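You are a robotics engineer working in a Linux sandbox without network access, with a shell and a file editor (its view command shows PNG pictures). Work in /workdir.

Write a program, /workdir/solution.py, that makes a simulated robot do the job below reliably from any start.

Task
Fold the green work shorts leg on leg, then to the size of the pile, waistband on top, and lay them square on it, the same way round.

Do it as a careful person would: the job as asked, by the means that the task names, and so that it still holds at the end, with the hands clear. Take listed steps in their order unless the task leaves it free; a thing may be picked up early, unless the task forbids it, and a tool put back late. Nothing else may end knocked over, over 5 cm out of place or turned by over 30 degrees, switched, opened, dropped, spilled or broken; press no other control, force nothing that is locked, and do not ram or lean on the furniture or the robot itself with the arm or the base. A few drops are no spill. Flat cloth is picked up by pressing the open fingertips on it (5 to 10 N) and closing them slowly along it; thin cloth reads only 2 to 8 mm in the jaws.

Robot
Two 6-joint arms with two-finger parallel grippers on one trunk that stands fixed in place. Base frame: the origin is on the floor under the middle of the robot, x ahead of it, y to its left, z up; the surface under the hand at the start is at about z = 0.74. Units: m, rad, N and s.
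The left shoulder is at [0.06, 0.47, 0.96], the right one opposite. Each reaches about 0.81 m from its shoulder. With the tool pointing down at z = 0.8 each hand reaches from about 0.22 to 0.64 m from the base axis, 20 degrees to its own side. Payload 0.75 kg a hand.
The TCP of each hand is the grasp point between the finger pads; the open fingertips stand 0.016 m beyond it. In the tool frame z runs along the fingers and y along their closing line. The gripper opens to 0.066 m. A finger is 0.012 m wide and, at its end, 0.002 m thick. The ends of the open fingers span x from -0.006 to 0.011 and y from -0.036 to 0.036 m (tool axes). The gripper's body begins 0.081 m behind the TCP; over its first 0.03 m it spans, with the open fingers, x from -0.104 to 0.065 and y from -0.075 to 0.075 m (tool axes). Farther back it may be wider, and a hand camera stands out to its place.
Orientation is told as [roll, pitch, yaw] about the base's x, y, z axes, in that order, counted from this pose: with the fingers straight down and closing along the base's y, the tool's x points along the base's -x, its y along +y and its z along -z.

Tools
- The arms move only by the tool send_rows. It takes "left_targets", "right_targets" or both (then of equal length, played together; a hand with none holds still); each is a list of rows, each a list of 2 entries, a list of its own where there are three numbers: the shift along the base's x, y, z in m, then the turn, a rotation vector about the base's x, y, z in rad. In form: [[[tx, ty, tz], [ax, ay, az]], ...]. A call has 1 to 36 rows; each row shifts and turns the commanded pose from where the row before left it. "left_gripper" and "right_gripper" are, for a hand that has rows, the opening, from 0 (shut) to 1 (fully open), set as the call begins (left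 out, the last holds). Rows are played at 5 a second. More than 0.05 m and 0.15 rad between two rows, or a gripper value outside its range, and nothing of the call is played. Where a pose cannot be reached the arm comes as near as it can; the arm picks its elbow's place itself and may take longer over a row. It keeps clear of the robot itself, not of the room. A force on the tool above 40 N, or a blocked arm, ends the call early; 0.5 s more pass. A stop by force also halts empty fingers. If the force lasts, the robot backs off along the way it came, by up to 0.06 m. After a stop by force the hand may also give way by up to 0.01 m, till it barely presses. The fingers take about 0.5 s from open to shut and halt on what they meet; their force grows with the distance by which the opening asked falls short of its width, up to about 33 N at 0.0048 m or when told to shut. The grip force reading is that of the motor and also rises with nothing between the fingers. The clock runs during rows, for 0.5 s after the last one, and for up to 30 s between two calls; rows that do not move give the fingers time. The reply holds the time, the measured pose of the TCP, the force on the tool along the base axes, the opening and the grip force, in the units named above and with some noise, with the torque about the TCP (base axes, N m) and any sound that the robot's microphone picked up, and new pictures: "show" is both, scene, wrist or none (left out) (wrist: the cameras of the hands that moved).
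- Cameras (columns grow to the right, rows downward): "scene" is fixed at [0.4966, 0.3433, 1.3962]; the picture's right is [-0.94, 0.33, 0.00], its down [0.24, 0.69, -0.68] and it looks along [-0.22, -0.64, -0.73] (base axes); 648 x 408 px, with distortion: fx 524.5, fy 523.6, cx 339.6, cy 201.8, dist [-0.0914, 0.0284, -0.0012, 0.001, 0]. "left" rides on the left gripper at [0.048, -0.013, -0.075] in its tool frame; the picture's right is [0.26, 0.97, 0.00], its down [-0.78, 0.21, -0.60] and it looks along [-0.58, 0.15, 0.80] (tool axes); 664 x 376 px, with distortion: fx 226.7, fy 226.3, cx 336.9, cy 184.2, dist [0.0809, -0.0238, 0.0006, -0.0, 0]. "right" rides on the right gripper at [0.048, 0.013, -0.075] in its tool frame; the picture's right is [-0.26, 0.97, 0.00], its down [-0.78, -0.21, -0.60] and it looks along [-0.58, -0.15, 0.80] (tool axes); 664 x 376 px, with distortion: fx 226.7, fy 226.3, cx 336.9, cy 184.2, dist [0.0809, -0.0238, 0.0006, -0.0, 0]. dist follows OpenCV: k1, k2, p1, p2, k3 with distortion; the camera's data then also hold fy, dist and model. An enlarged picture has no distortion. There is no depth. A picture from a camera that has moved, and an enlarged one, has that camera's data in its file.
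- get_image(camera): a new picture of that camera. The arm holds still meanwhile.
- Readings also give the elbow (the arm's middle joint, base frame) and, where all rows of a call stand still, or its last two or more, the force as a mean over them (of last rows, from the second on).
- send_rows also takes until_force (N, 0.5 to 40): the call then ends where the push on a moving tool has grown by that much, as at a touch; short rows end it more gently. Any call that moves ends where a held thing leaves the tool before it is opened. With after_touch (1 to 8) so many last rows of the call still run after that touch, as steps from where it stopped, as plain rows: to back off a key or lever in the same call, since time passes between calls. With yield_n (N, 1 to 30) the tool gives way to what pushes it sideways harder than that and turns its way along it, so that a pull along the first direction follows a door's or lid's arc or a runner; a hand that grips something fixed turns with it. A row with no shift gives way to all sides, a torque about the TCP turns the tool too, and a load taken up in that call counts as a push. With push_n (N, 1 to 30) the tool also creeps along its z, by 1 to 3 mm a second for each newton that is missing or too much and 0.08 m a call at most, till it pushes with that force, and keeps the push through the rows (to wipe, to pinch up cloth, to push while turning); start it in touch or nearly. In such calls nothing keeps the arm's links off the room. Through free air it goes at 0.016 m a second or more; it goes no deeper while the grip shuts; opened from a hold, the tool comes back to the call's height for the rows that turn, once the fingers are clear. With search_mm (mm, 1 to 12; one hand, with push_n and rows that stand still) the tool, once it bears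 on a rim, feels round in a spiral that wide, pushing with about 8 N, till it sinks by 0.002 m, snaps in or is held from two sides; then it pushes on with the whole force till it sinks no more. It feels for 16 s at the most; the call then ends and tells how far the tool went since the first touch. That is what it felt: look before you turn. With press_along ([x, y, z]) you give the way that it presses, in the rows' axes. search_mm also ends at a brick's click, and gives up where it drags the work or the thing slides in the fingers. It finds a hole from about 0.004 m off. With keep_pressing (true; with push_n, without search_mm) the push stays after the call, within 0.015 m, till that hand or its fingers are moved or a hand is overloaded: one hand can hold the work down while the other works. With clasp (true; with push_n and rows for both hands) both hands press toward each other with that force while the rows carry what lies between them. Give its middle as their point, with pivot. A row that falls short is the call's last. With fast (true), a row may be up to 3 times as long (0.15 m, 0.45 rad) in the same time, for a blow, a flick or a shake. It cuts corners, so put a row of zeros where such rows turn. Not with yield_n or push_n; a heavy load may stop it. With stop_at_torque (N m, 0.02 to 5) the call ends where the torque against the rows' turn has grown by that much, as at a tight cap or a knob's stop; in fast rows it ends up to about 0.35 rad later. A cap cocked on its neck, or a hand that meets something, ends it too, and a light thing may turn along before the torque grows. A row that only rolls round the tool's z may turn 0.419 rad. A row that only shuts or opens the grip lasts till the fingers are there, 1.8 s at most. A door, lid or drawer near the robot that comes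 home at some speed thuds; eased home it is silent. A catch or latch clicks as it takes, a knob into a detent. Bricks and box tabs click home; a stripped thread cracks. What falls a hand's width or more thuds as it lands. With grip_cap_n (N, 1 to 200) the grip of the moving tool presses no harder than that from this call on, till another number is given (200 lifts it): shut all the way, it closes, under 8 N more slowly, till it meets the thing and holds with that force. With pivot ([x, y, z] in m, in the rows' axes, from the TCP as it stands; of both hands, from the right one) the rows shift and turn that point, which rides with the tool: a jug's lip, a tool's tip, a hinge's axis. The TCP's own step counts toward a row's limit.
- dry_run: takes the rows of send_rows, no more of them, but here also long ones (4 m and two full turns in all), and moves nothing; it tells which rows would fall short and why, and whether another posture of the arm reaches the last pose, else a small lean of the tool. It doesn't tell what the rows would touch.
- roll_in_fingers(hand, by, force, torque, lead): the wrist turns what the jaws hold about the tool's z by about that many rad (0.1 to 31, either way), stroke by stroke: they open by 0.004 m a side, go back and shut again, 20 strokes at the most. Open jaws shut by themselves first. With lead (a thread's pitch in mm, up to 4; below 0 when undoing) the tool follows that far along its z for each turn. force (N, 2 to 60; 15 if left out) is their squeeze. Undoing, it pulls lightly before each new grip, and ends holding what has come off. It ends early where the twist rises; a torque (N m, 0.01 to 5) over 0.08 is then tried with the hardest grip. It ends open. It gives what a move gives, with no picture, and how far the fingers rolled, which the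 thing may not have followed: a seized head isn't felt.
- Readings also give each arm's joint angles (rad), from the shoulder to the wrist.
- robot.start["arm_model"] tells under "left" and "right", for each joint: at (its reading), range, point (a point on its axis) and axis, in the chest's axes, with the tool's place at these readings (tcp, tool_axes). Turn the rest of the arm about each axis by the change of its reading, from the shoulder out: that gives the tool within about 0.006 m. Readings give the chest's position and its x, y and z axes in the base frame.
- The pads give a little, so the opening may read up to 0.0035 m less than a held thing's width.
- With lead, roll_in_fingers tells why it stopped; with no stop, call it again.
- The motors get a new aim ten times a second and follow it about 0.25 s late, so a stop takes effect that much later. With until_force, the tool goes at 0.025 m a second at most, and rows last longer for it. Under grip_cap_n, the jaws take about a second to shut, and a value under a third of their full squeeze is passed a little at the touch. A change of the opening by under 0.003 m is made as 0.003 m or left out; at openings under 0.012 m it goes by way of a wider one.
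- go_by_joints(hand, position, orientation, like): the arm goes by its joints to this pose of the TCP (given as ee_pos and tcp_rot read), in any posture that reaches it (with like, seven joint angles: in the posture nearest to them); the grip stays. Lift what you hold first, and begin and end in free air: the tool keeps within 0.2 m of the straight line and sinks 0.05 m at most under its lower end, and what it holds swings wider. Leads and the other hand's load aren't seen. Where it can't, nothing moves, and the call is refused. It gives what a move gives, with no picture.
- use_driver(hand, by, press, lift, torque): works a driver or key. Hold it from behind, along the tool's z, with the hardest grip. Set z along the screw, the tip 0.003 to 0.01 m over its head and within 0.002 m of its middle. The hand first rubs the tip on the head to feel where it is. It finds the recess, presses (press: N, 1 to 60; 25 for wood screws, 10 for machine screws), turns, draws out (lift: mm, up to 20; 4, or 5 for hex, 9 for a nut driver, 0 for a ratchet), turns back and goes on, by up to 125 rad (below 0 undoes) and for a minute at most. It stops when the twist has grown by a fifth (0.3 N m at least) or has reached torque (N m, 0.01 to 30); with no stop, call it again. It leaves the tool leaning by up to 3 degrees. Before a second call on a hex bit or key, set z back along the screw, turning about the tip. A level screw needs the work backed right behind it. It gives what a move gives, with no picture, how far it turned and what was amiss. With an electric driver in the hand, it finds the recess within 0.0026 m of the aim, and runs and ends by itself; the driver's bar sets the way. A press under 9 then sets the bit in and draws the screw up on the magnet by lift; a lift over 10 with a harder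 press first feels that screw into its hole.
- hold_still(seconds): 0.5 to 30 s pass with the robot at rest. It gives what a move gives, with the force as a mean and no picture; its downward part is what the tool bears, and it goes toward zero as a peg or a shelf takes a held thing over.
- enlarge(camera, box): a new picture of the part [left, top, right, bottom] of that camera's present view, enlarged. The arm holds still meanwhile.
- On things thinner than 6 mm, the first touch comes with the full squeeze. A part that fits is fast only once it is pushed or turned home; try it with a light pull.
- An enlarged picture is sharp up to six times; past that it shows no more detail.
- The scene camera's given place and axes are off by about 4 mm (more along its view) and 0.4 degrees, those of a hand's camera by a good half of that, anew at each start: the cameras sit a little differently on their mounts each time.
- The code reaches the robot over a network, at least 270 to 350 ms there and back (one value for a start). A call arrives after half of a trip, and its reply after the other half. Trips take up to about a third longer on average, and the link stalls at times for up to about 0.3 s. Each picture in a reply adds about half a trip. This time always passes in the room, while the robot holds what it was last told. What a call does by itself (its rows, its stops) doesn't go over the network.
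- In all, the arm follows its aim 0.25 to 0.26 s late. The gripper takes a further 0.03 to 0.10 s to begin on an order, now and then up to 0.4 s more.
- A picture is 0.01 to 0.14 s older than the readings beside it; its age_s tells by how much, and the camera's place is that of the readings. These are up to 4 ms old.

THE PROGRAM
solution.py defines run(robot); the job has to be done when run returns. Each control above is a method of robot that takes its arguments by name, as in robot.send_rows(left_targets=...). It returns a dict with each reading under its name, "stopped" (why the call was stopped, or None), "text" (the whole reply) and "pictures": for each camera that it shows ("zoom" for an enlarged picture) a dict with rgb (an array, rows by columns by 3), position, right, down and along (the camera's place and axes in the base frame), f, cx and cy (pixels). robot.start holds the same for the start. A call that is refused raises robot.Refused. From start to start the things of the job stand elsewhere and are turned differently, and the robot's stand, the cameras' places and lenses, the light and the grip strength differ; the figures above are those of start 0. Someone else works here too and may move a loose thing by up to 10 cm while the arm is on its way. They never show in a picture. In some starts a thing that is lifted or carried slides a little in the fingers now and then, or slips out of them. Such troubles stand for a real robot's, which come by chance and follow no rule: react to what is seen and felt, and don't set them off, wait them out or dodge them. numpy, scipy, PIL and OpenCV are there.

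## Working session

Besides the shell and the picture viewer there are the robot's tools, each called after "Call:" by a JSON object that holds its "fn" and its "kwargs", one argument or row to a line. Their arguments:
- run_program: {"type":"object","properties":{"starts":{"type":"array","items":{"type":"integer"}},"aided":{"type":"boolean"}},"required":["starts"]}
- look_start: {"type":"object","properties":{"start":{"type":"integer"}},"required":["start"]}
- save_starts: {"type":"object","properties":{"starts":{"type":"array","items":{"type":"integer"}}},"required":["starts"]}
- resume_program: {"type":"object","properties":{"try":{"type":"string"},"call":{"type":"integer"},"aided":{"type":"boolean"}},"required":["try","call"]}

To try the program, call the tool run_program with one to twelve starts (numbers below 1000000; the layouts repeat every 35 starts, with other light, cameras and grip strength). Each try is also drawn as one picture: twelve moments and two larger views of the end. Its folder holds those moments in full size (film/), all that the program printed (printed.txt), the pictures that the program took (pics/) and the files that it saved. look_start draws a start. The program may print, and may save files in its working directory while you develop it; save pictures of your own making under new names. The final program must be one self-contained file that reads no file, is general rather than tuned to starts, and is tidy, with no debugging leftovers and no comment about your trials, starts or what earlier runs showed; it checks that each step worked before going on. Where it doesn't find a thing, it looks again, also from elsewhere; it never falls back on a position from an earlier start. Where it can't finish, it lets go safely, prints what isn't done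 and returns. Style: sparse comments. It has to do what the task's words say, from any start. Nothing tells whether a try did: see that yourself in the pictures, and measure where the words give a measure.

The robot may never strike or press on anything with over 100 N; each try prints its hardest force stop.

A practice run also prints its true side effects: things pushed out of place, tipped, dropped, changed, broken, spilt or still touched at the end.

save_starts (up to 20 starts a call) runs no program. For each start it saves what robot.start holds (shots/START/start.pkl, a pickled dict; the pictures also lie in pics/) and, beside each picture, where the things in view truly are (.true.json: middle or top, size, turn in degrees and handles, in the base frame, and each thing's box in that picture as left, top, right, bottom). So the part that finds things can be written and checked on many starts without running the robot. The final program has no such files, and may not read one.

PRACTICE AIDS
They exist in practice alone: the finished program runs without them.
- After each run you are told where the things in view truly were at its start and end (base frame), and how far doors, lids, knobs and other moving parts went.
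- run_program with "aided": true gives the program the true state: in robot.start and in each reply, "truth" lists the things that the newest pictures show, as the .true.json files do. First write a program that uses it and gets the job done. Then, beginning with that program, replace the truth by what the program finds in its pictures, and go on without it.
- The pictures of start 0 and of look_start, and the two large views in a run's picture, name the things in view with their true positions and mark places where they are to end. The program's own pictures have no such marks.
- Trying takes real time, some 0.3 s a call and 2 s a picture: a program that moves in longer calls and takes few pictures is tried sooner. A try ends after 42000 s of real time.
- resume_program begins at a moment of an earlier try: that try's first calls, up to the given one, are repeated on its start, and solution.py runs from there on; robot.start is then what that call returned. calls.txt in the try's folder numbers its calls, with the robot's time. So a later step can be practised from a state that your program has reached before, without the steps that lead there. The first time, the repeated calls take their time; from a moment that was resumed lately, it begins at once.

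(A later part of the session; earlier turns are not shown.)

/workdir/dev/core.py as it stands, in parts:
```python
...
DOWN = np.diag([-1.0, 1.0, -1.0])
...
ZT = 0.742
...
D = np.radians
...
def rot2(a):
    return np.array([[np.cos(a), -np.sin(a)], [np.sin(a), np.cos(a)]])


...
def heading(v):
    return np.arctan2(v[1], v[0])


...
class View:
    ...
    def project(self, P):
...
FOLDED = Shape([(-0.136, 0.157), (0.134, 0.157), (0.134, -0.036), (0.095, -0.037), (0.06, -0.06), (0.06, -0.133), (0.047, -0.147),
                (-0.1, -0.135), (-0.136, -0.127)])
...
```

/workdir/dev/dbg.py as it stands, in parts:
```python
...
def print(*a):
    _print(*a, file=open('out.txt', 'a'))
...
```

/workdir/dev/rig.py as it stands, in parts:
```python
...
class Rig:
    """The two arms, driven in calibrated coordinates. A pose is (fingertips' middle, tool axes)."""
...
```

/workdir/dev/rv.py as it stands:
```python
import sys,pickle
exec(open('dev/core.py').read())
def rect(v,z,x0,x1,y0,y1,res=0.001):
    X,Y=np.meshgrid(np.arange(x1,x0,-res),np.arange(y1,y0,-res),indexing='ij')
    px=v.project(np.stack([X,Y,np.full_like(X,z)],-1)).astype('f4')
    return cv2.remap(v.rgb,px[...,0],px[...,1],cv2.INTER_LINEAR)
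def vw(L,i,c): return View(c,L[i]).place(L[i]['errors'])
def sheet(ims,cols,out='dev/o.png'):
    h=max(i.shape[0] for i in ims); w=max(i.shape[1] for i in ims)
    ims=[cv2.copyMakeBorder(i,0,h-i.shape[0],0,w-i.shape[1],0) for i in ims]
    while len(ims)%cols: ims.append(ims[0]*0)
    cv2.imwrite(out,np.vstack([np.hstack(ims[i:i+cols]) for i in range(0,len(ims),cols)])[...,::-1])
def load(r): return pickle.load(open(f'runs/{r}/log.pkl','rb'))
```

View /workdir/dev/o.png

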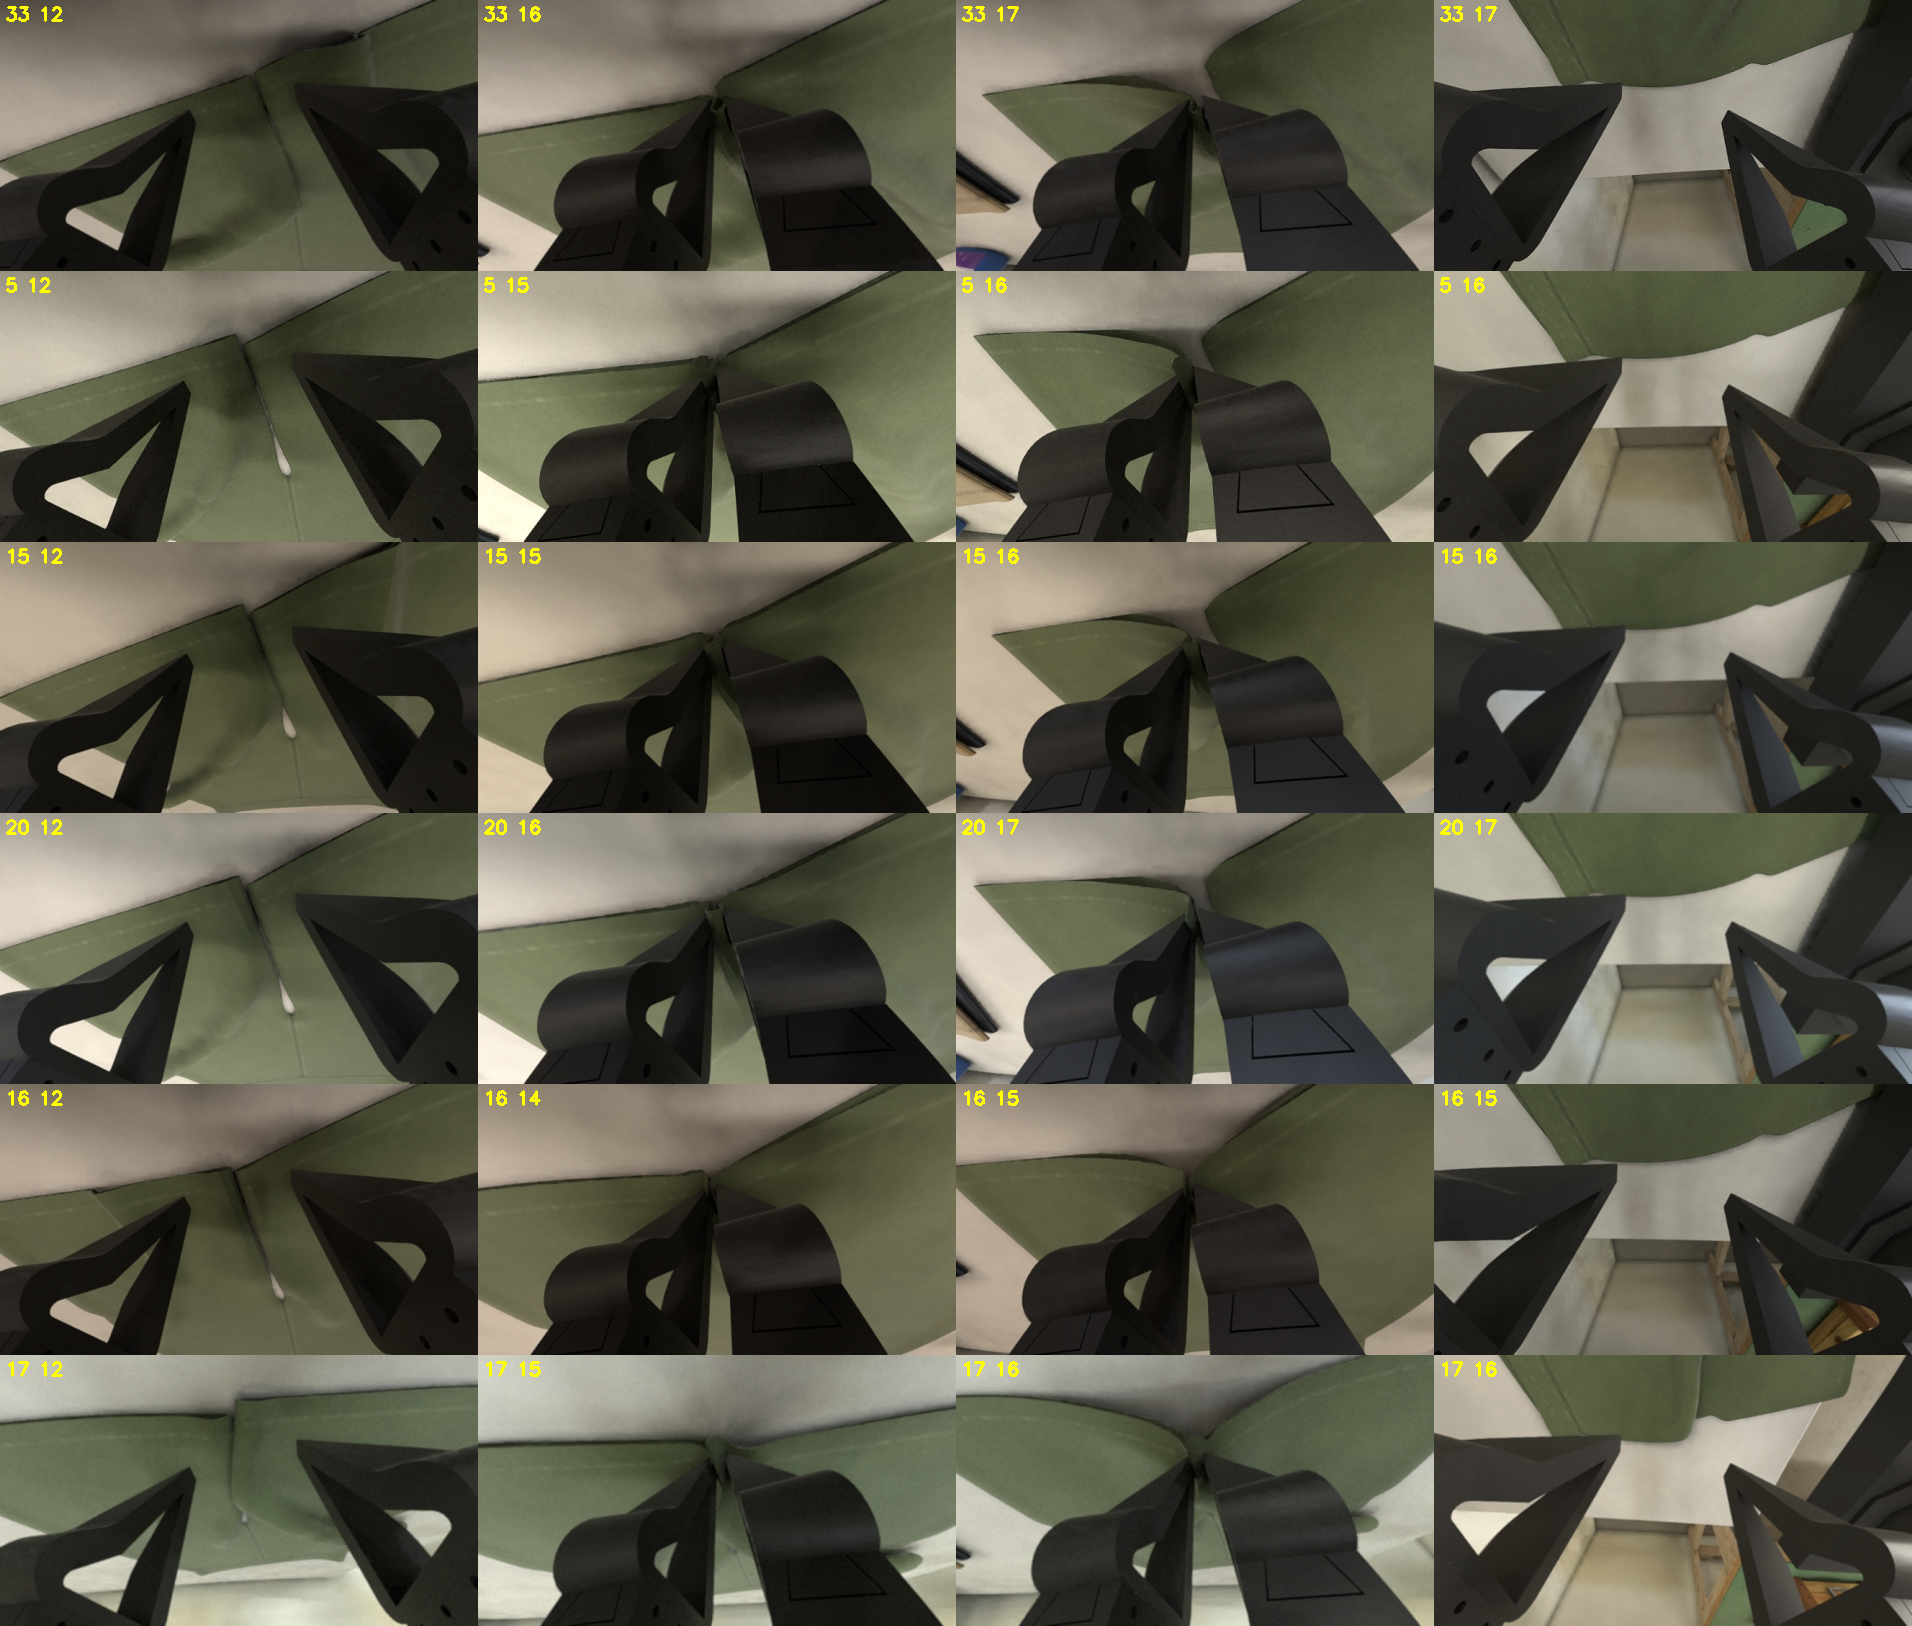

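```bash
cd /workdir; cat > /tmp/a2.py <<'E'
exec(open('dev/rv.py').read()); exec(open('dev/rig.py').read())
import re
np.set_printoptions(precision=4,suppress=True,linewidth=200)
def idx(r,tag):
    return [int(m.group(1))-1 for m in re.finditer(r'^\[(\d+) '+tag, open(f'runs/{r}/out.txt').read(), re.M)]
def pose(L,i,h):
    g=Rig.__new__(Rig); g.errors=L[i]['errors']; g.now=L[i]; return g.pose(h)
def angs(R):
    a = np.degrees(Rot.from_matrix(R @ DOWN).as_euler('ZXY')); return np.array([a[0], -a[2], a[1]]).round(1)
ims=[]
for n in sys.argv[1:]:
    r='016_start'+n; L=load(r)
    a=idx(r,'hover<take_hems')[0]; b=idx(r,'stay<pinch')[0]
    p,R=pose(L,b-1,'right'); p2,R2=pose(L,b,'right')
    print(n,p,angs(R),'F',L[b-1]['right_ft_force'],'->',(p2-p)*1000,angs(R2),L[b]['right_ft_force'],L[b]['right_width'],'err',np.degrees(L[b]['errors'][15:21]).round(1))
    res=0.0004; x0,x1,y0,y1=p[0]-0.06,p[0]+0.1,p[1]-0.08,p[1]+0.08
    im=rect(vw(L,a,'right'),ZT+0.002,x0,x1,y0,y1,res).copy()
    f=lambda q:(int((y1-q[1])/res),int((x1-q[0])/res))
    for k in(-1,1):
        cv2.line(im,f(p+R@[-0.006,0.034*k,0]),f(p+R@[0.006,0.034*k,0]),(255,0,0),2)
    cv2.circle(im,f(p2),3,(0,0,255),-1)
    cv2.putText(im,f'{n}',(5,20),0,0.6,(255,255,0),2); ims.append(im)
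sheet(ims,4)
E
python3 /tmp/a2.py 33 5 15 20 16 17 19 31 10 0 28 26
```

```text
33 [0.2485 0.0692 0.7443] [11.9  0.7 -0.1] F [-8.3, -18.5, 9.2] -> [ 3.5785 -0.3521 -0.1097] [11.9  0.9 -0.3] [1.4, 3.8, 10.7] 0.0079 err [-0.1  0.   0.  -3.7  0.2  3.1]
5 [0.2527 0.009  0.7429] [17.   0.4  0. ] F [-3.4, -4.8, 8.7] -> [ 0.9157 -0.8486  0.4   ] [17.   0.4 -0.1] [1.3, 5.7, 12.7] 0.0034 err [-0.   0.1 -0.1 -1.5  0.6  1.3]
15 [0.2595 0.0007 0.7443] [15.9  0.9  0.3] F [-4.3, -7.5, 9.6] -> [ 1.2885 -1.2168  0.3011] [15.7  0.7 -0.1] [-2.9, -7.6, 8.8] 0.0082 err [ 0.1  0.  -0.4 -0.1 -2.2  1.8]
20 [0.2526 0.0119 0.7422] [16.6  0.4 -0.1] F [-4.5, -9.3, 9.8] -> [ 0.3745 -0.3306  0.009 ] [16.6  0.2 -0.5] [-5.4, -12.7, 12.4] 0.0073 err [-0.1  0.  -0.  -3.4 -0.2  0.9]
16 [0.2601 0.0614 0.7426] [18.6  0.   0.4] F [4.1, 13.0, 16.6] -> [2.7992 0.9493 0.181 ] [18.8  0.5  0.8] [4.7, 11.2, 14.0] 0.0039 err [-0.  -0.  -0.   0.2  0.6  1.1]
17 [0.2996 0.0988 0.744 ] [23.6 12.7  0. ] F [-7.7, -17.0, 11.2] -> [1.0136 0.0624 0.2006] [23.4 12.8 -0.1] [-6.3, -14.6, 10.8] 0.0072 err [ 0.2  0.  -0.4 -3.  -2.   3.3]
19 [0.2959 0.1168 0.7451] [25.7 17.4  0. ] F [-5.3, -21.5, 10.2] -> [-0.4978  0.9023 -0.0012] [25.7 17.4  0. ] [-4.1, -14.9, 10.3] 0.0074 err [-0.   0.1  0.1  0.3  0.9 -1.3]
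31 [0.2523 0.0396 0.744 ] [16.7 -3.3  0.4] F [-5.7, -18.3, 15.6] -> [-0.955   2.653   0.0047] [16.9 -3.3  1.1] [1.7, 2.1, 12.8] 0.0038 err [ 0.  -0.  -0.  -1.5  1.2  1.5]
10 [0.2646 0.1015 0.745 ] [25.9  6.8  0.4] F [-7.0, -19.0, 14.5] -> [ 4.7034  0.4109 -0.003 ] [25.7  7.3  0.6] [1.0, -1.5, 11.5] 0.0065 err [-0.1 -0.1  0.1  3.2  1.4  3.8]
0 [0.2675 0.027  0.7412] [20.5  0.8 -0.1] F [-3.8, -7.7, 12.4] -> [-0.4326  0.6019  0.4912] [20.4  1.  -0.2] [-6.5, -14.3, 10.3] 0.0036 err [ 0.1  0.2 -0.2 -1.6 -1.   1.8]
28 [0.2672 0.0285 0.7386] [20.9  0.1  0.1] F [-4.3, -10.8, 13.3] -> [ 1.5356  3.0722 -0.1197] [21.   0.8  0.5] [-2.1, -6.2, 11.1] 0.0037 err [-0.   0.  -0.2  2.3 -0.5  1.6]
26 [0.264  0.1079 0.7429] [17.7  6.9 -0.4] F [-3.7, -8.5, 10.1] -> [0.4902 1.1196 0.7948] [17.7  7.2 -0.4] [-4.5, -14.4, 8.8] 0.0045 err [-0.2  0.1  0.1 -3.6  1.6  5. ]
```

View /workdir/dev/o.png

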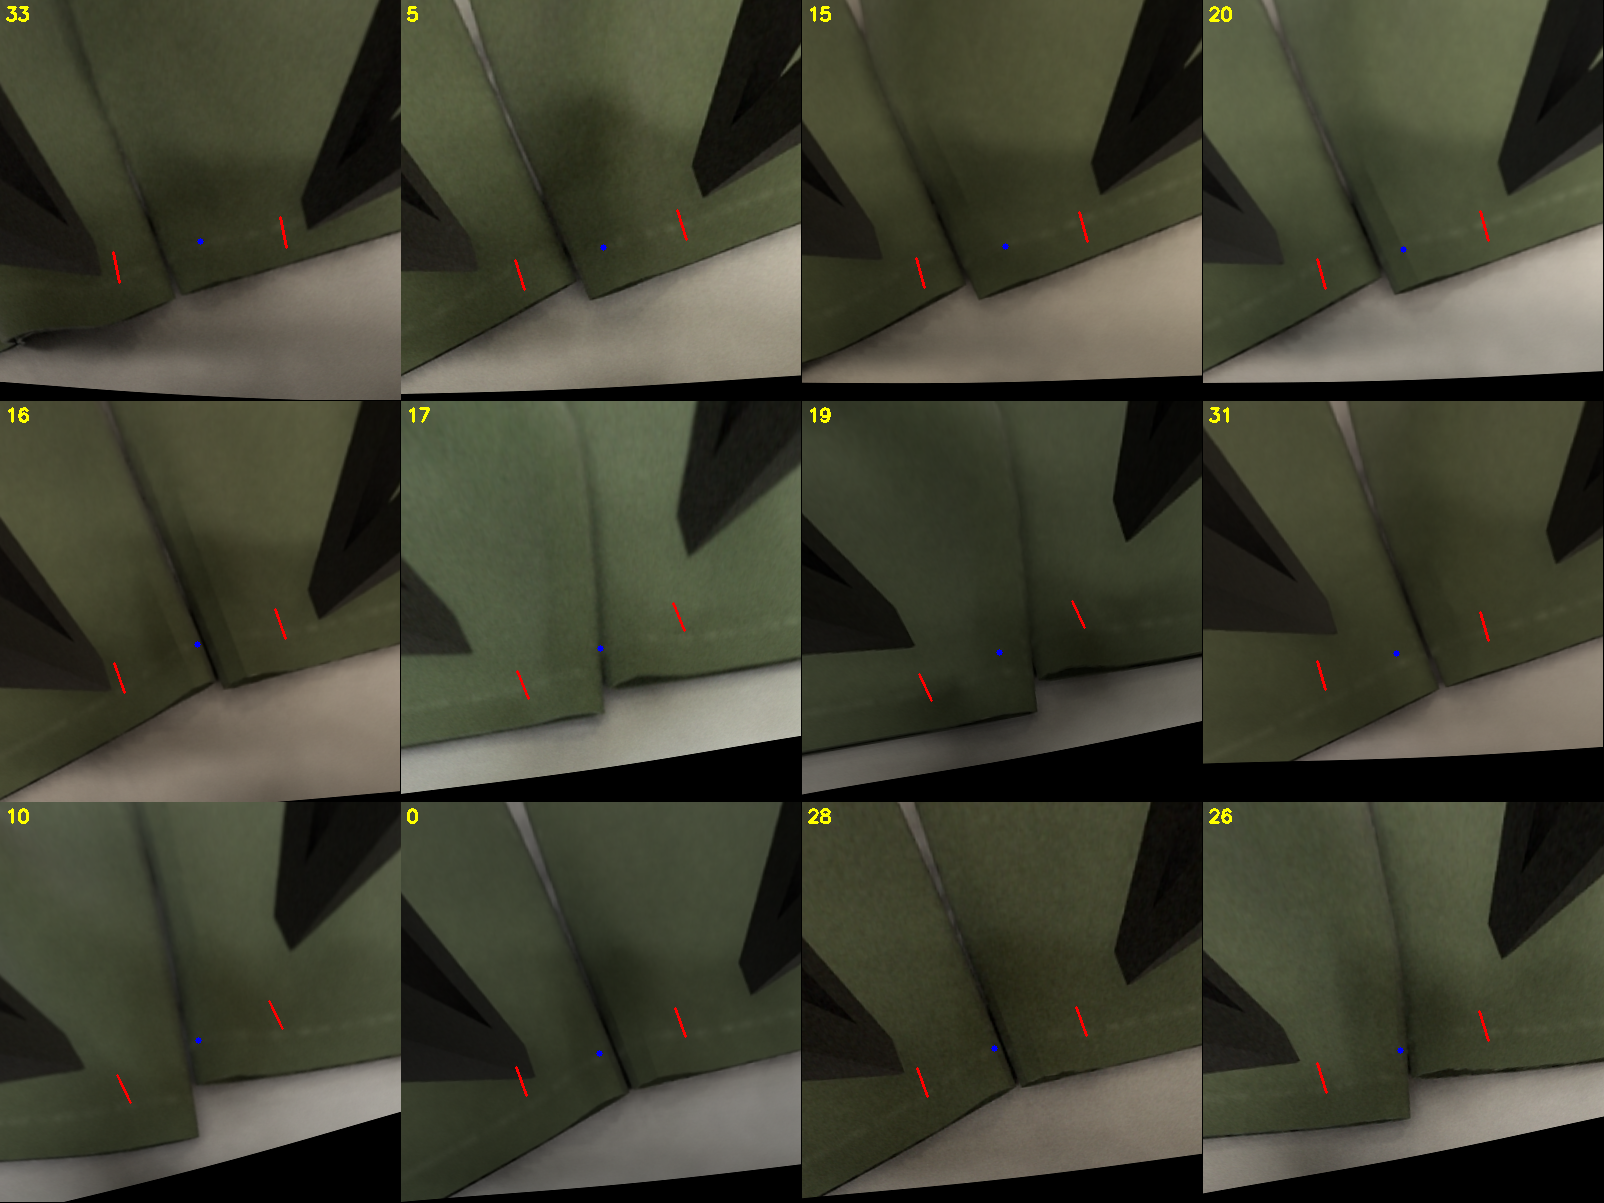

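```bash
cd /workdir; cat > /tmp/a3.py <<'E'
exec(open('dev/rv.py').read())
np.set_printoptions(precision=3,suppress=True,linewidth=200)
ims=[]
for n in sys.argv[2:]:
    r=sys.argv[1]+'_start'+n; L=load(r)
    T=L[-1]['truth']
    if n==sys.argv[2]:
        for t in T: print({k:v for k,v in t.items() if k not in('box','boxes')})
    N=pickle.load(open(f'runs/{r}/notes.pkl','rb'))
    pile=[a for i,a in N if a[0]=='halved'][0][5]
    for i in(-2,-1):
        v=vw(L,i,'right'); res=0.001
        S,Lt=np.meshgrid(np.arange(0.22,-0.22,-res),np.arange(0.23,-0.23,-res),indexing='ij')
        P=pile[:2]+np.stack([S,Lt],-1)@rot2(pile[2]).T
        px=v.project(np.dstack([P,np.full_like(S,0.785)])).astype('f4')
        im=cv2.remap(v.rgb,px[...,0],px[...,1],cv2.INTER_LINEAR)
        pts=np.c_[(0.23-FOLDED.polygon[:,1])/res,(0.22-FOLDED.polygon[:,0])/res].astype('i4')
        cv2.polylines(im,[pts],True,(255,0,0),1); cv2.putText(im,n,(5,20),0,0.6,(255,255,0),2); ims.append(im)
sheet(ims,4)
E
python3 /tmp/a3.py 016 17 31 10 0 28 26
```

```text
{'name': 'green work shorts', 'centre': [0.465, -0.417, 0.781], 'corners': [[0.506, -0.588, 0.778], [0.644, -0.327, 0.782], [0.39, -0.273, 0.797], [0.311, -0.531, 0.787]], 'top_z': 0.813, 'own_corners': [[0.506, -0.588, 0.778], [0.486, -0.588, 0.766], [0.598, -0.517, 0.782], [0.6, -0.5, 0.769]], 'lies_open': 0.31, 'neck': [0.644, -0.327, 0.782]}
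{'name': 'folded work shorts', 'centre': [0.472, -0.42, 0.764], 'size': [0.317, 0.278, 0.016], 'yaw': -92.0, 'tilt': 0, 'foot_top_z': [0.756, 0.772]}
{'name': 'folded work shorts', 'centre': [0.452, -0.419, 0.748], 'size': [0.317, 0.278, 0.016], 'yaw': -94.0, 'tilt': 0, 'foot_top_z': [0.737, 0.758]}
```

View /workdir/dev/o.png

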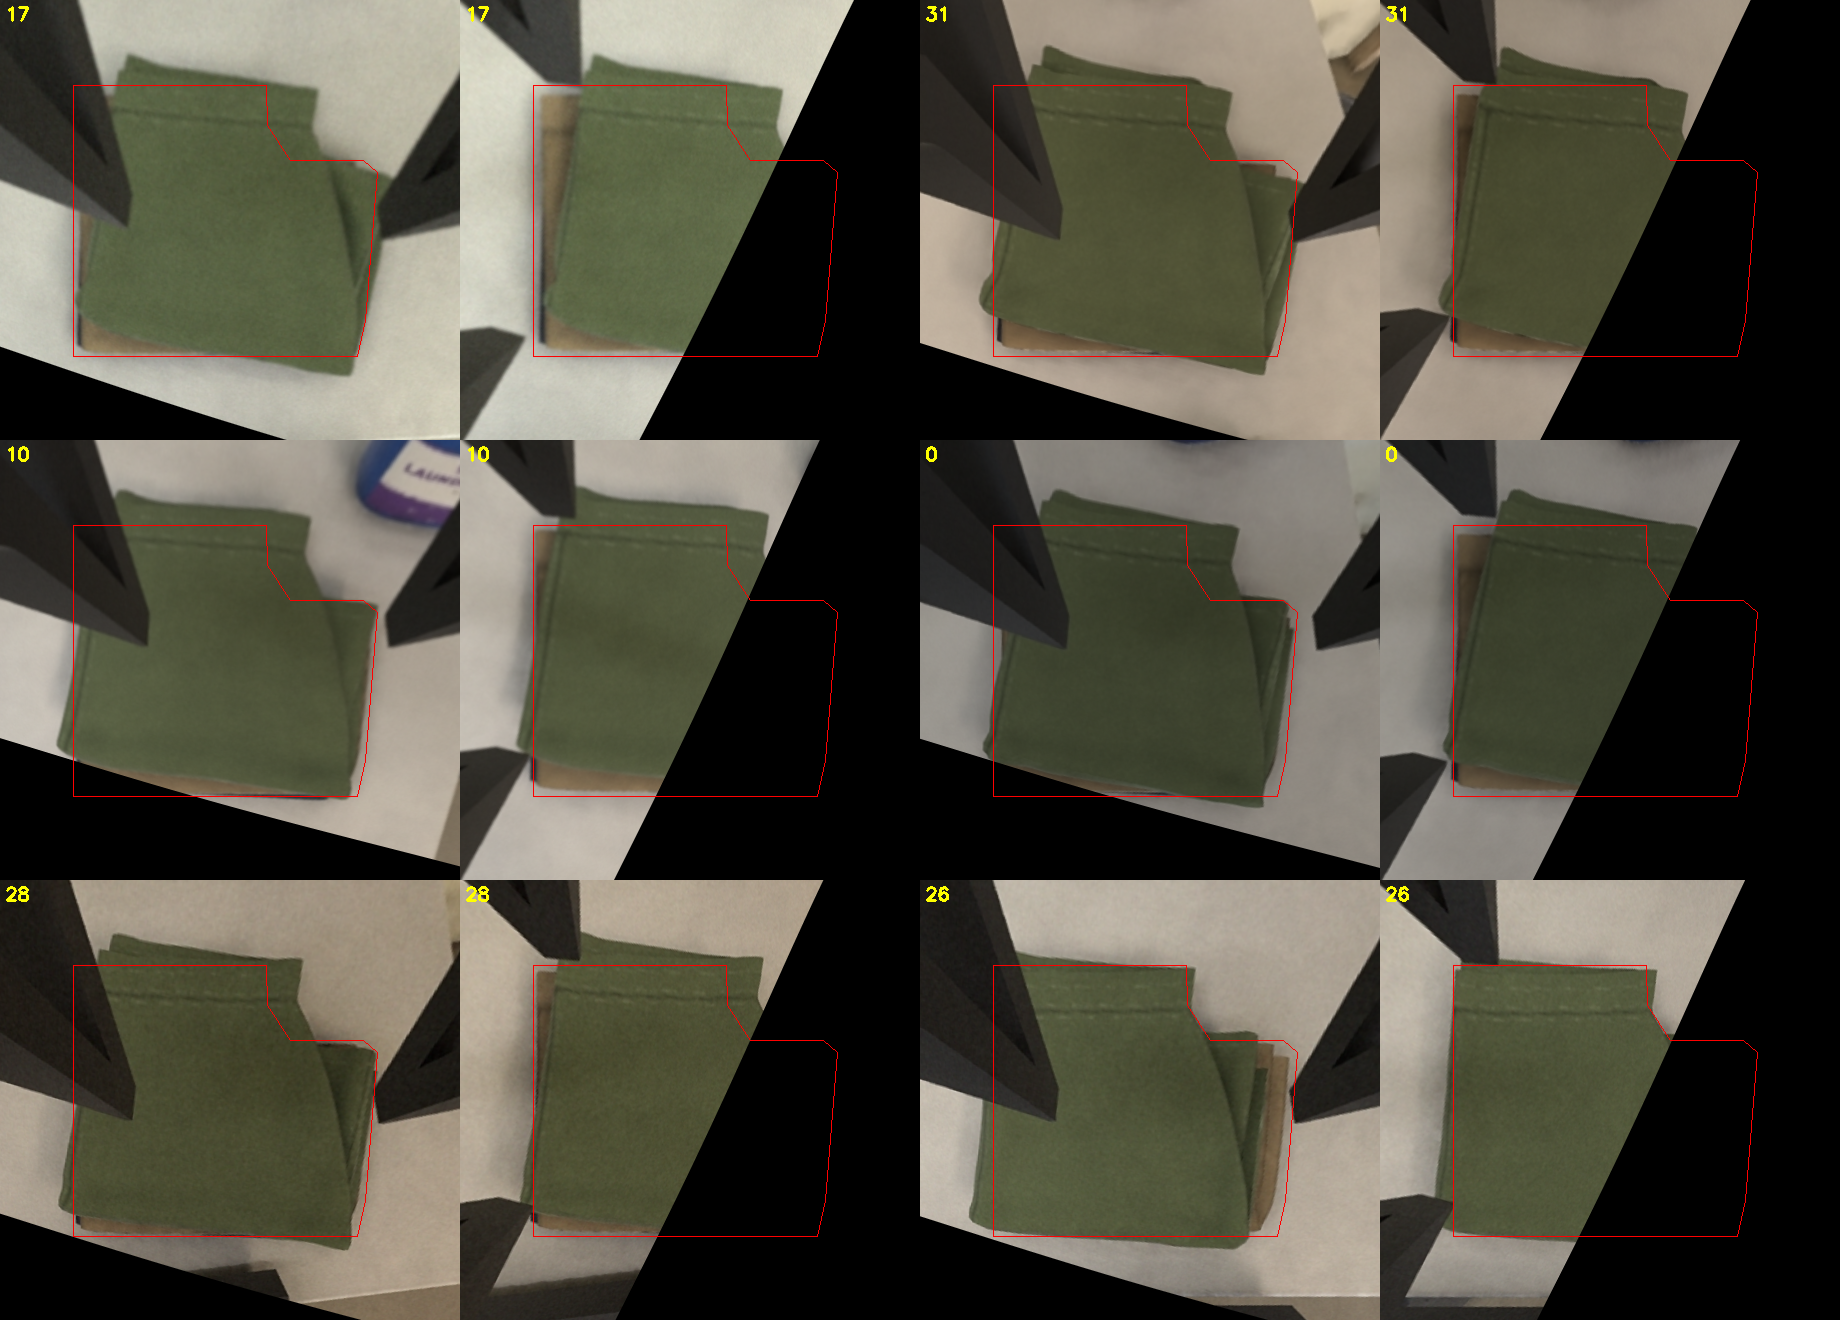

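```bash
cd /workdir; cat > /tmp/a4.py <<'E'
exec(open('dev/rv.py').read()); exec(open('dev/rig.py').read())
import re
np.set_printoptions(precision=3,suppress=True,linewidth=220)
def idx(r,tag):
    return [int(m.group(1))-1 for m in re.finditer(r'^\[(\d+) '+tag, open(f'runs/{r}/out.txt').read(), re.M)]
def pose(L,i,h):
    g=Rig.__new__(Rig); g.errors=L[i]['errors']; g.now=L[i]; return g.pose(h)
def tr(L,i,name='green'):
    for t in L[i].get('truth') or []:
        if t['name'].startswith(name) and (name=='green' or t['centre'][2]>0.757): return t
for n in sys.argv[2:]:
    r=sys.argv[1]+'_start'+n; L=load(r)
    P=[tr(L,i,'folded') for i in range(len(L)) if tr(L,i,'folded')][-1]
    print('##',n,'pile',P['centre'],P['yaw']+90)
    for i in idx(r,'look<find_package')[-1:]+idx(r,'lay_on_pile<run')+[len(L)-1]:
        t=tr(L,i)
        if not t: print(i,'none'); continue
        p=pose(L,i,'right')[0]; oc=np.array(t['own_corners']); nk=np.array(t['neck'])
        print(i,'tip',p,'neck bearing %.1f d %.3f'%(np.degrees(heading(nk-p)),np.linalg.norm((nk-p)[:2])),'waist',[(round(np.degrees(heading(q-p)),1),round(np.linalg.norm((q-p)[:2]),3)) for q in oc[2:]],'hem',[(round(np.degrees(heading(q-p)),1),round(np.linalg.norm((q-p)[:2]),3)) for q in oc[:2]],L[i]['stopped'] or '', 'reach' if 'out of reach' in L[i]['text'] else '')
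    a=D(P['yaw']+90); f=lambda q:((np.array(q)[...,:2]-P['centre'][:2])@rot2(a))
    print('   corners',f(t['corners']).round(3).tolist(),'own',f(oc).round(3).tolist(),'neck',f(nk))
E
python3 /tmp/a4.py 016 17 31 10 0 28 26 19 | sed 's/np.float64//g'
```

```text
## 17 pile [0.472, -0.42, 0.764] -2.0
38 tip [ 0.445 -0.182  0.776] neck bearing 93.9 d 0.344 waist [((59.9), (0.251)), ((63.5), (0.25))] hem [((34.0), (0.176)), ((30.7), (0.157))]  
39 tip [ 0.597 -0.302  0.85 ] neck bearing 119.8 d 0.309 waist [((80.9), (0.219)), ((85.1), (0.217))] hem [((47.5), (0.149)), ((38.3), (0.121))]  
40 tip [ 0.616 -0.414  0.829] neck bearing 105.7 d 0.329 waist [((69.8), (0.234)), ((73.7), (0.234))] hem [((43.2), (0.159)), ((37.2), (0.129))]  
41 tip [ 0.532 -0.499  0.825] neck bearing 75.9 d 0.329 waist [((40.0), (0.235)), ((44.6), (0.234))] hem [((15.8), (0.168)), ((10.3), (0.144))]  
42 tip [ 0.351 -0.494  0.823] neck bearing 29.7 d 0.337 waist [((-5.3), (0.248)), ((-1.4), (0.25))] hem [((-31.2), (0.18)), ((-35.1), (0.163))]  
46 tip [ 0.455 -0.328  1.07 ] neck bearing 0.4 d 0.189 waist [((-52.9), (0.237)), ((-49.8), (0.224))] hem [((-78.9), (0.264)), ((-83.2), (0.261))]  
   corners [[0.04, -0.167], [0.169, 0.099], [-0.087, 0.144], [-0.157, -0.117]] own [[0.04, -0.167], [0.02, -0.167], [0.129, -0.093], [0.131, -0.075]] neck [0.169 0.099]
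## 31 pile [0.438, -0.55, 0.764] -16.0
37 tip [ 0.448 -0.19   0.758] neck bearing 95.3 d 0.340 waist [((61.8), (0.249)), ((70.1), (0.261))] hem [((38.5), (0.175)), ((30.8), (0.167))]  
38 tip [ 0.589 -0.377  0.824] neck bearing 116.0 d 0.319 waist [((79.8), (0.232)), ((88.6), (0.241))] hem [((51.0), (0.154)), ((41.9), (0.145))]  
39 tip [ 0.606 -0.534  0.823] neck bearing 96.8 d 0.328 waist [((62.2), (0.237)), ((70.7), (0.248))] hem [((35.2), (0.153)), ((26.6), (0.143))]  
40 tip [ 0.501 -0.624  0.799] neck bearing 63.5 d 0.334 waist [((29.5), (0.241)), ((38.3), (0.253))] hem [((8.0), (0.165)), ((0.3), (0.158))]  
41 tip [ 0.302 -0.591  0.796] neck bearing 15.6 d 0.343 waist [((-17.9), (0.25)), ((-9.5), (0.261))] hem [((-41.6), (0.17)), ((-46.2), (0.169))]  
45 tip [ 0.449 -0.453  1.042] neck bearing -14.2 d 0.188 waist [((-66.8), (0.233)), ((-58.8), (0.212))] hem [((-94.6), (0.252)), ((-96.7), (0.262))]  
   corners [[0.027, -0.162], [0.171, 0.107], [-0.087, 0.16], [-0.142, -0.121]] own [[0.034, -0.151], [0.027, -0.162], [0.131, -0.084], [0.139, -0.047]] neck [0.172 0.102]
## 10 pile [0.548, -0.414, 0.764] 17.0
36 tip [ 0.45  -0.169  0.758] neck bearing 94.8 d 0.338 waist [((60.3), (0.25)), ((67.2), (0.258))] hem [((37.5), (0.174)), ((34.6), (0.165))]  
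37 tip [ 0.621 -0.269  0.82 ] neck bearing 125.8 d 0.321 waist [((88.9), (0.234)), ((96.3), (0.242))] hem [((62.4), (0.158)), ((58.9), (0.148))]  
38 tip [ 0.663 -0.373  0.817] neck bearing 110.9 d 0.329 waist [((75.1), (0.239)), ((82.7), (0.248))] hem [((54.3), (0.157)), ((51.1), (0.147))]  
39 tip [ 0.61  -0.468  0.795] neck bearing 86.7 d 0.334 waist [((52.2), (0.242)), ((59.8), (0.251))] hem [((32.2), (0.167)), ((29.8), (0.157))]  
40 tip [ 0.467 -0.523  0.792] neck bearing 49.8 d 0.343 waist [((16.1), (0.252)), ((23.1), (0.26))] hem [((-5.3), (0.173)), ((-4.7), (0.174))]  
44 tip [ 0.508 -0.329  1.039] neck bearing 20.8 d 0.193 waist [((-31.2), (0.236)), ((-24.7), (0.217))] hem [((-57.9), (0.249)), ((-57.7), (0.246))]  
   corners [[-0.137, -0.112], [0.144, -0.084], [0.179, 0.116], [-0.083, 0.167]] own [[0.051, -0.147], [0.051, -0.144], [0.144, -0.084], [0.148, -0.052]] neck [0.179 0.105]
## 0 pile [0.515, -0.634, 0.764] -10.0
39 tip [ 0.445 -0.195  0.756] neck bearing 94.1 d 0.343 waist [((60.5), (0.252)), ((64.7), (0.249))] hem [((44.2), (0.186)), ((34.5), (0.162))]  
40 tip [ 0.635 -0.397  0.824] neck bearing 124.1 d 0.320 waist [((87.3), (0.233)), ((91.8), (0.229))] hem [((67.1), (0.164)), ((53.6), (0.136))]  
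41 tip [ 0.687 -0.57   0.822] neck bearing 102.9 d 0.325 waist [((67.0), (0.236)), ((71.7), (0.233))] hem [((48.0), (0.168)), ((35.5), (0.143))]  
42 tip [ 0.602 -0.69   0.808] neck bearing 69.8 d 0.330 waist [((34.2), (0.239)), ((39.4), (0.237))] hem [((18.1), (0.172)), ((8.3), (0.148))]  
43 tip [ 0.388 -0.687  0.789] neck bearing 20.6 d 0.340 waist [((-13.6), (0.249)), ((-9.1), (0.249))] hem [((-30.0), (0.185)), ((-36.8), (0.169))]  
47 tip [ 0.515 -0.537  1.042] neck bearing -8.8 d 0.193 waist [((-61.2), (0.238)), ((-58.0), (0.223))] hem [((-82.4), (0.245)), ((-88.3), (0.252))]  
   corners [[0.133, -0.089], [0.176, 0.1], [-0.089, 0.163], [-0.143, -0.111]] own [[0.058, -0.137], [0.035, -0.15], [0.133, -0.089], [0.133, -0.07]] neck [0.176 0.1  ]
## 28 pile [0.352, -0.577, 0.764] -7.0
38 tip [ 0.447 -0.192  0.756] neck bearing 93.3 d 0.342 waist [((61.0), (0.251)), ((63.6), (0.251))] hem [((34.9), (0.162)), ((26.0), (0.147))]  
39 tip [ 0.497 -0.394  0.812] neck bearing 99.6 d 0.326 waist [((65.2), (0.24)), ((68.0), (0.239))] hem [((35.2), (0.154)), ((24.6), (0.138))]  
40 tip [ 0.468 -0.541  0.812] neck bearing 83.6 d 0.332 waist [((49.8), (0.242)), ((52.7), (0.241))] hem [((22.1), (0.157)), ((12.2), (0.137))]  
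41 tip [ 0.378 -0.623  0.806] neck bearing 57.4 d 0.332 waist [((23.0), (0.242)), ((27.1), (0.238))] hem [((1.2), (0.167)), ((-7.3), (0.147))]  
42 tip [ 0.232 -0.635  0.798] neck bearing 27.2 d 0.340 waist [((-6.6), (0.25)), ((-2.4), (0.25))] hem [((-28.7), (0.174)), ((-35.2), (0.163))]  
46 tip [ 0.345 -0.482  1.042] neck bearing 0.9 d 0.189 waist [((-53.3), (0.226)), ((-50.2), (0.213))] hem [((-80.5), (0.241)), ((-85.4), (0.248))]  
   corners [[0.045, -0.145], [0.169, 0.119], [-0.104, 0.159], [-0.137, -0.117]] own [[0.05, -0.138], [0.031, -0.149], [0.138, -0.07], [0.137, -0.053]] neck [0.169 0.119]
## 26 pile [0.39, -0.453, 0.764] 0.0
39 tip [ 0.44  -0.188  0.757] neck bearing 92.7 d 0.345 waist [((59.3), (0.255)), ((62.3), (0.255))] hem [((41.1), (0.195)), ((32.9), (0.164))]  
40 tip [ 0.503 -0.331  0.809] neck bearing 105.9 d 0.333 waist [((70.9), (0.245)), ((74.0), (0.244))] hem [((50.8), (0.185)), ((41.3), (0.151))]  
41 tip [ 0.485 -0.44   0.813] neck bearing 88.4 d 0.337 waist [((54.0), (0.247)), ((57.1), (0.245))] hem [((36.5), (0.183)), ((29.7), (0.148))]  
42 tip [ 0.403 -0.507  0.809] neck bearing 65.4 d 0.336 waist [((31.0), (0.245)), ((35.3), (0.239))] hem [((12.8), (0.182)), ((7.2), (0.146))]  
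43 tip [ 0.268 -0.515  0.798] neck bearing 37.7 d 0.342 waist [((3.7), (0.249)), ((7.3), (0.252))] hem [((-14.5), (0.192)), ((-20.4), (0.163))]  
47 tip [ 0.371 -0.36   1.042] neck bearing 18.0 d 0.177 waist [((-43.3), (0.202)), ((-40.0), (0.192))] hem [((-67.8), (0.22)), ((-76.7), (0.218))]  
   corners [[0.064, -0.11], [0.149, 0.148], [-0.115, 0.18], [-0.14, -0.096]] own [[0.064, -0.11], [0.031, -0.119], [0.128, -0.045], [0.128, -0.03]] neck [0.149 0.148]
## 19 pile [0.511, -0.382, 0.764] -78.0
37 tip [ 0.449 -0.177  0.755] neck bearing 94.1 d 0.338 waist [((59.9), (0.248)), ((69.1), (0.254))] hem [((47.7), (0.169)), ((34.3), (0.168))]  
38 tip [ 0.705 -0.262  0.815] neck bearing 131.9 d 0.327 waist [((96.9), (0.236)), ((106.5), (0.242))] hem [((88.5), (0.178)), ((68.9), (0.152))]  
39 tip [ 0.803 -0.377  0.816] neck bearing 115.7 d 0.331 waist [((80.6), (0.241)), ((90.2), (0.247))] hem [((72.2), (0.187)), ((54.3), (0.158))]  
40 tip [ 0.733 -0.503  0.784] neck bearing 79.4 d 0.337 waist [((45.2), (0.248)), ((54.6), (0.257))] hem [((37.4), (0.196)), ((23.1), (0.166))]  
41 tip [ 0.48  -0.498  0.789] neck bearing 3.6 d 0.332 waist [((-30.3), (0.241)), ((-22.0), (0.249))] hem [((-41.9), (0.189)), ((-55.0), (0.157))]  
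45 tip [ 0.608 -0.334  1.036] neck bearing -35.2 d 0.248 waist [((-74.4), (0.296)), ((-68.1), (0.277))] hem [((-87.5), (0.29)), ((-97.5), (0.296))]  
   corners [[0.252, 0.004], [0.15, 0.279], [-0.053, 0.126], [0.117, -0.092]] own [[0.26, 0.057], [0.252, 0.007], [0.269, 0.124], [0.246, 0.153]] neck [0.155 0.274]
```

```bash
cd /workdir; cat > /tmp/a5.py <<'E'
exec(open('dev/rv.py').read())
import re
def idx(r,tag):
    return [int(m.group(1))-1 for m in re.finditer(r'^\[(\d+) '+tag, open(f'runs/{r}/out.txt').read(), re.M)]
ims=[]
for n in sys.argv[1:]:
    r='016_start'+n; L=load(r)
    for cam in('right','left'):
      for i in idx(r,'lay_on_pile<run')[:4]:
        im=L[i]['pictures'][cam]['rgb'].copy(); im=cv2.resize(im,None,fx=0.72,fy=0.72,interpolation=cv2.INTER_AREA)
        cv2.putText(im,f'{n} {i} {cam}',(5,20),0,0.6,(255,255,0),2); ims.append(im)
sheet(ims,4)
E
python3 /tmp/a5.py 17 28
```

```text
(no output)
```

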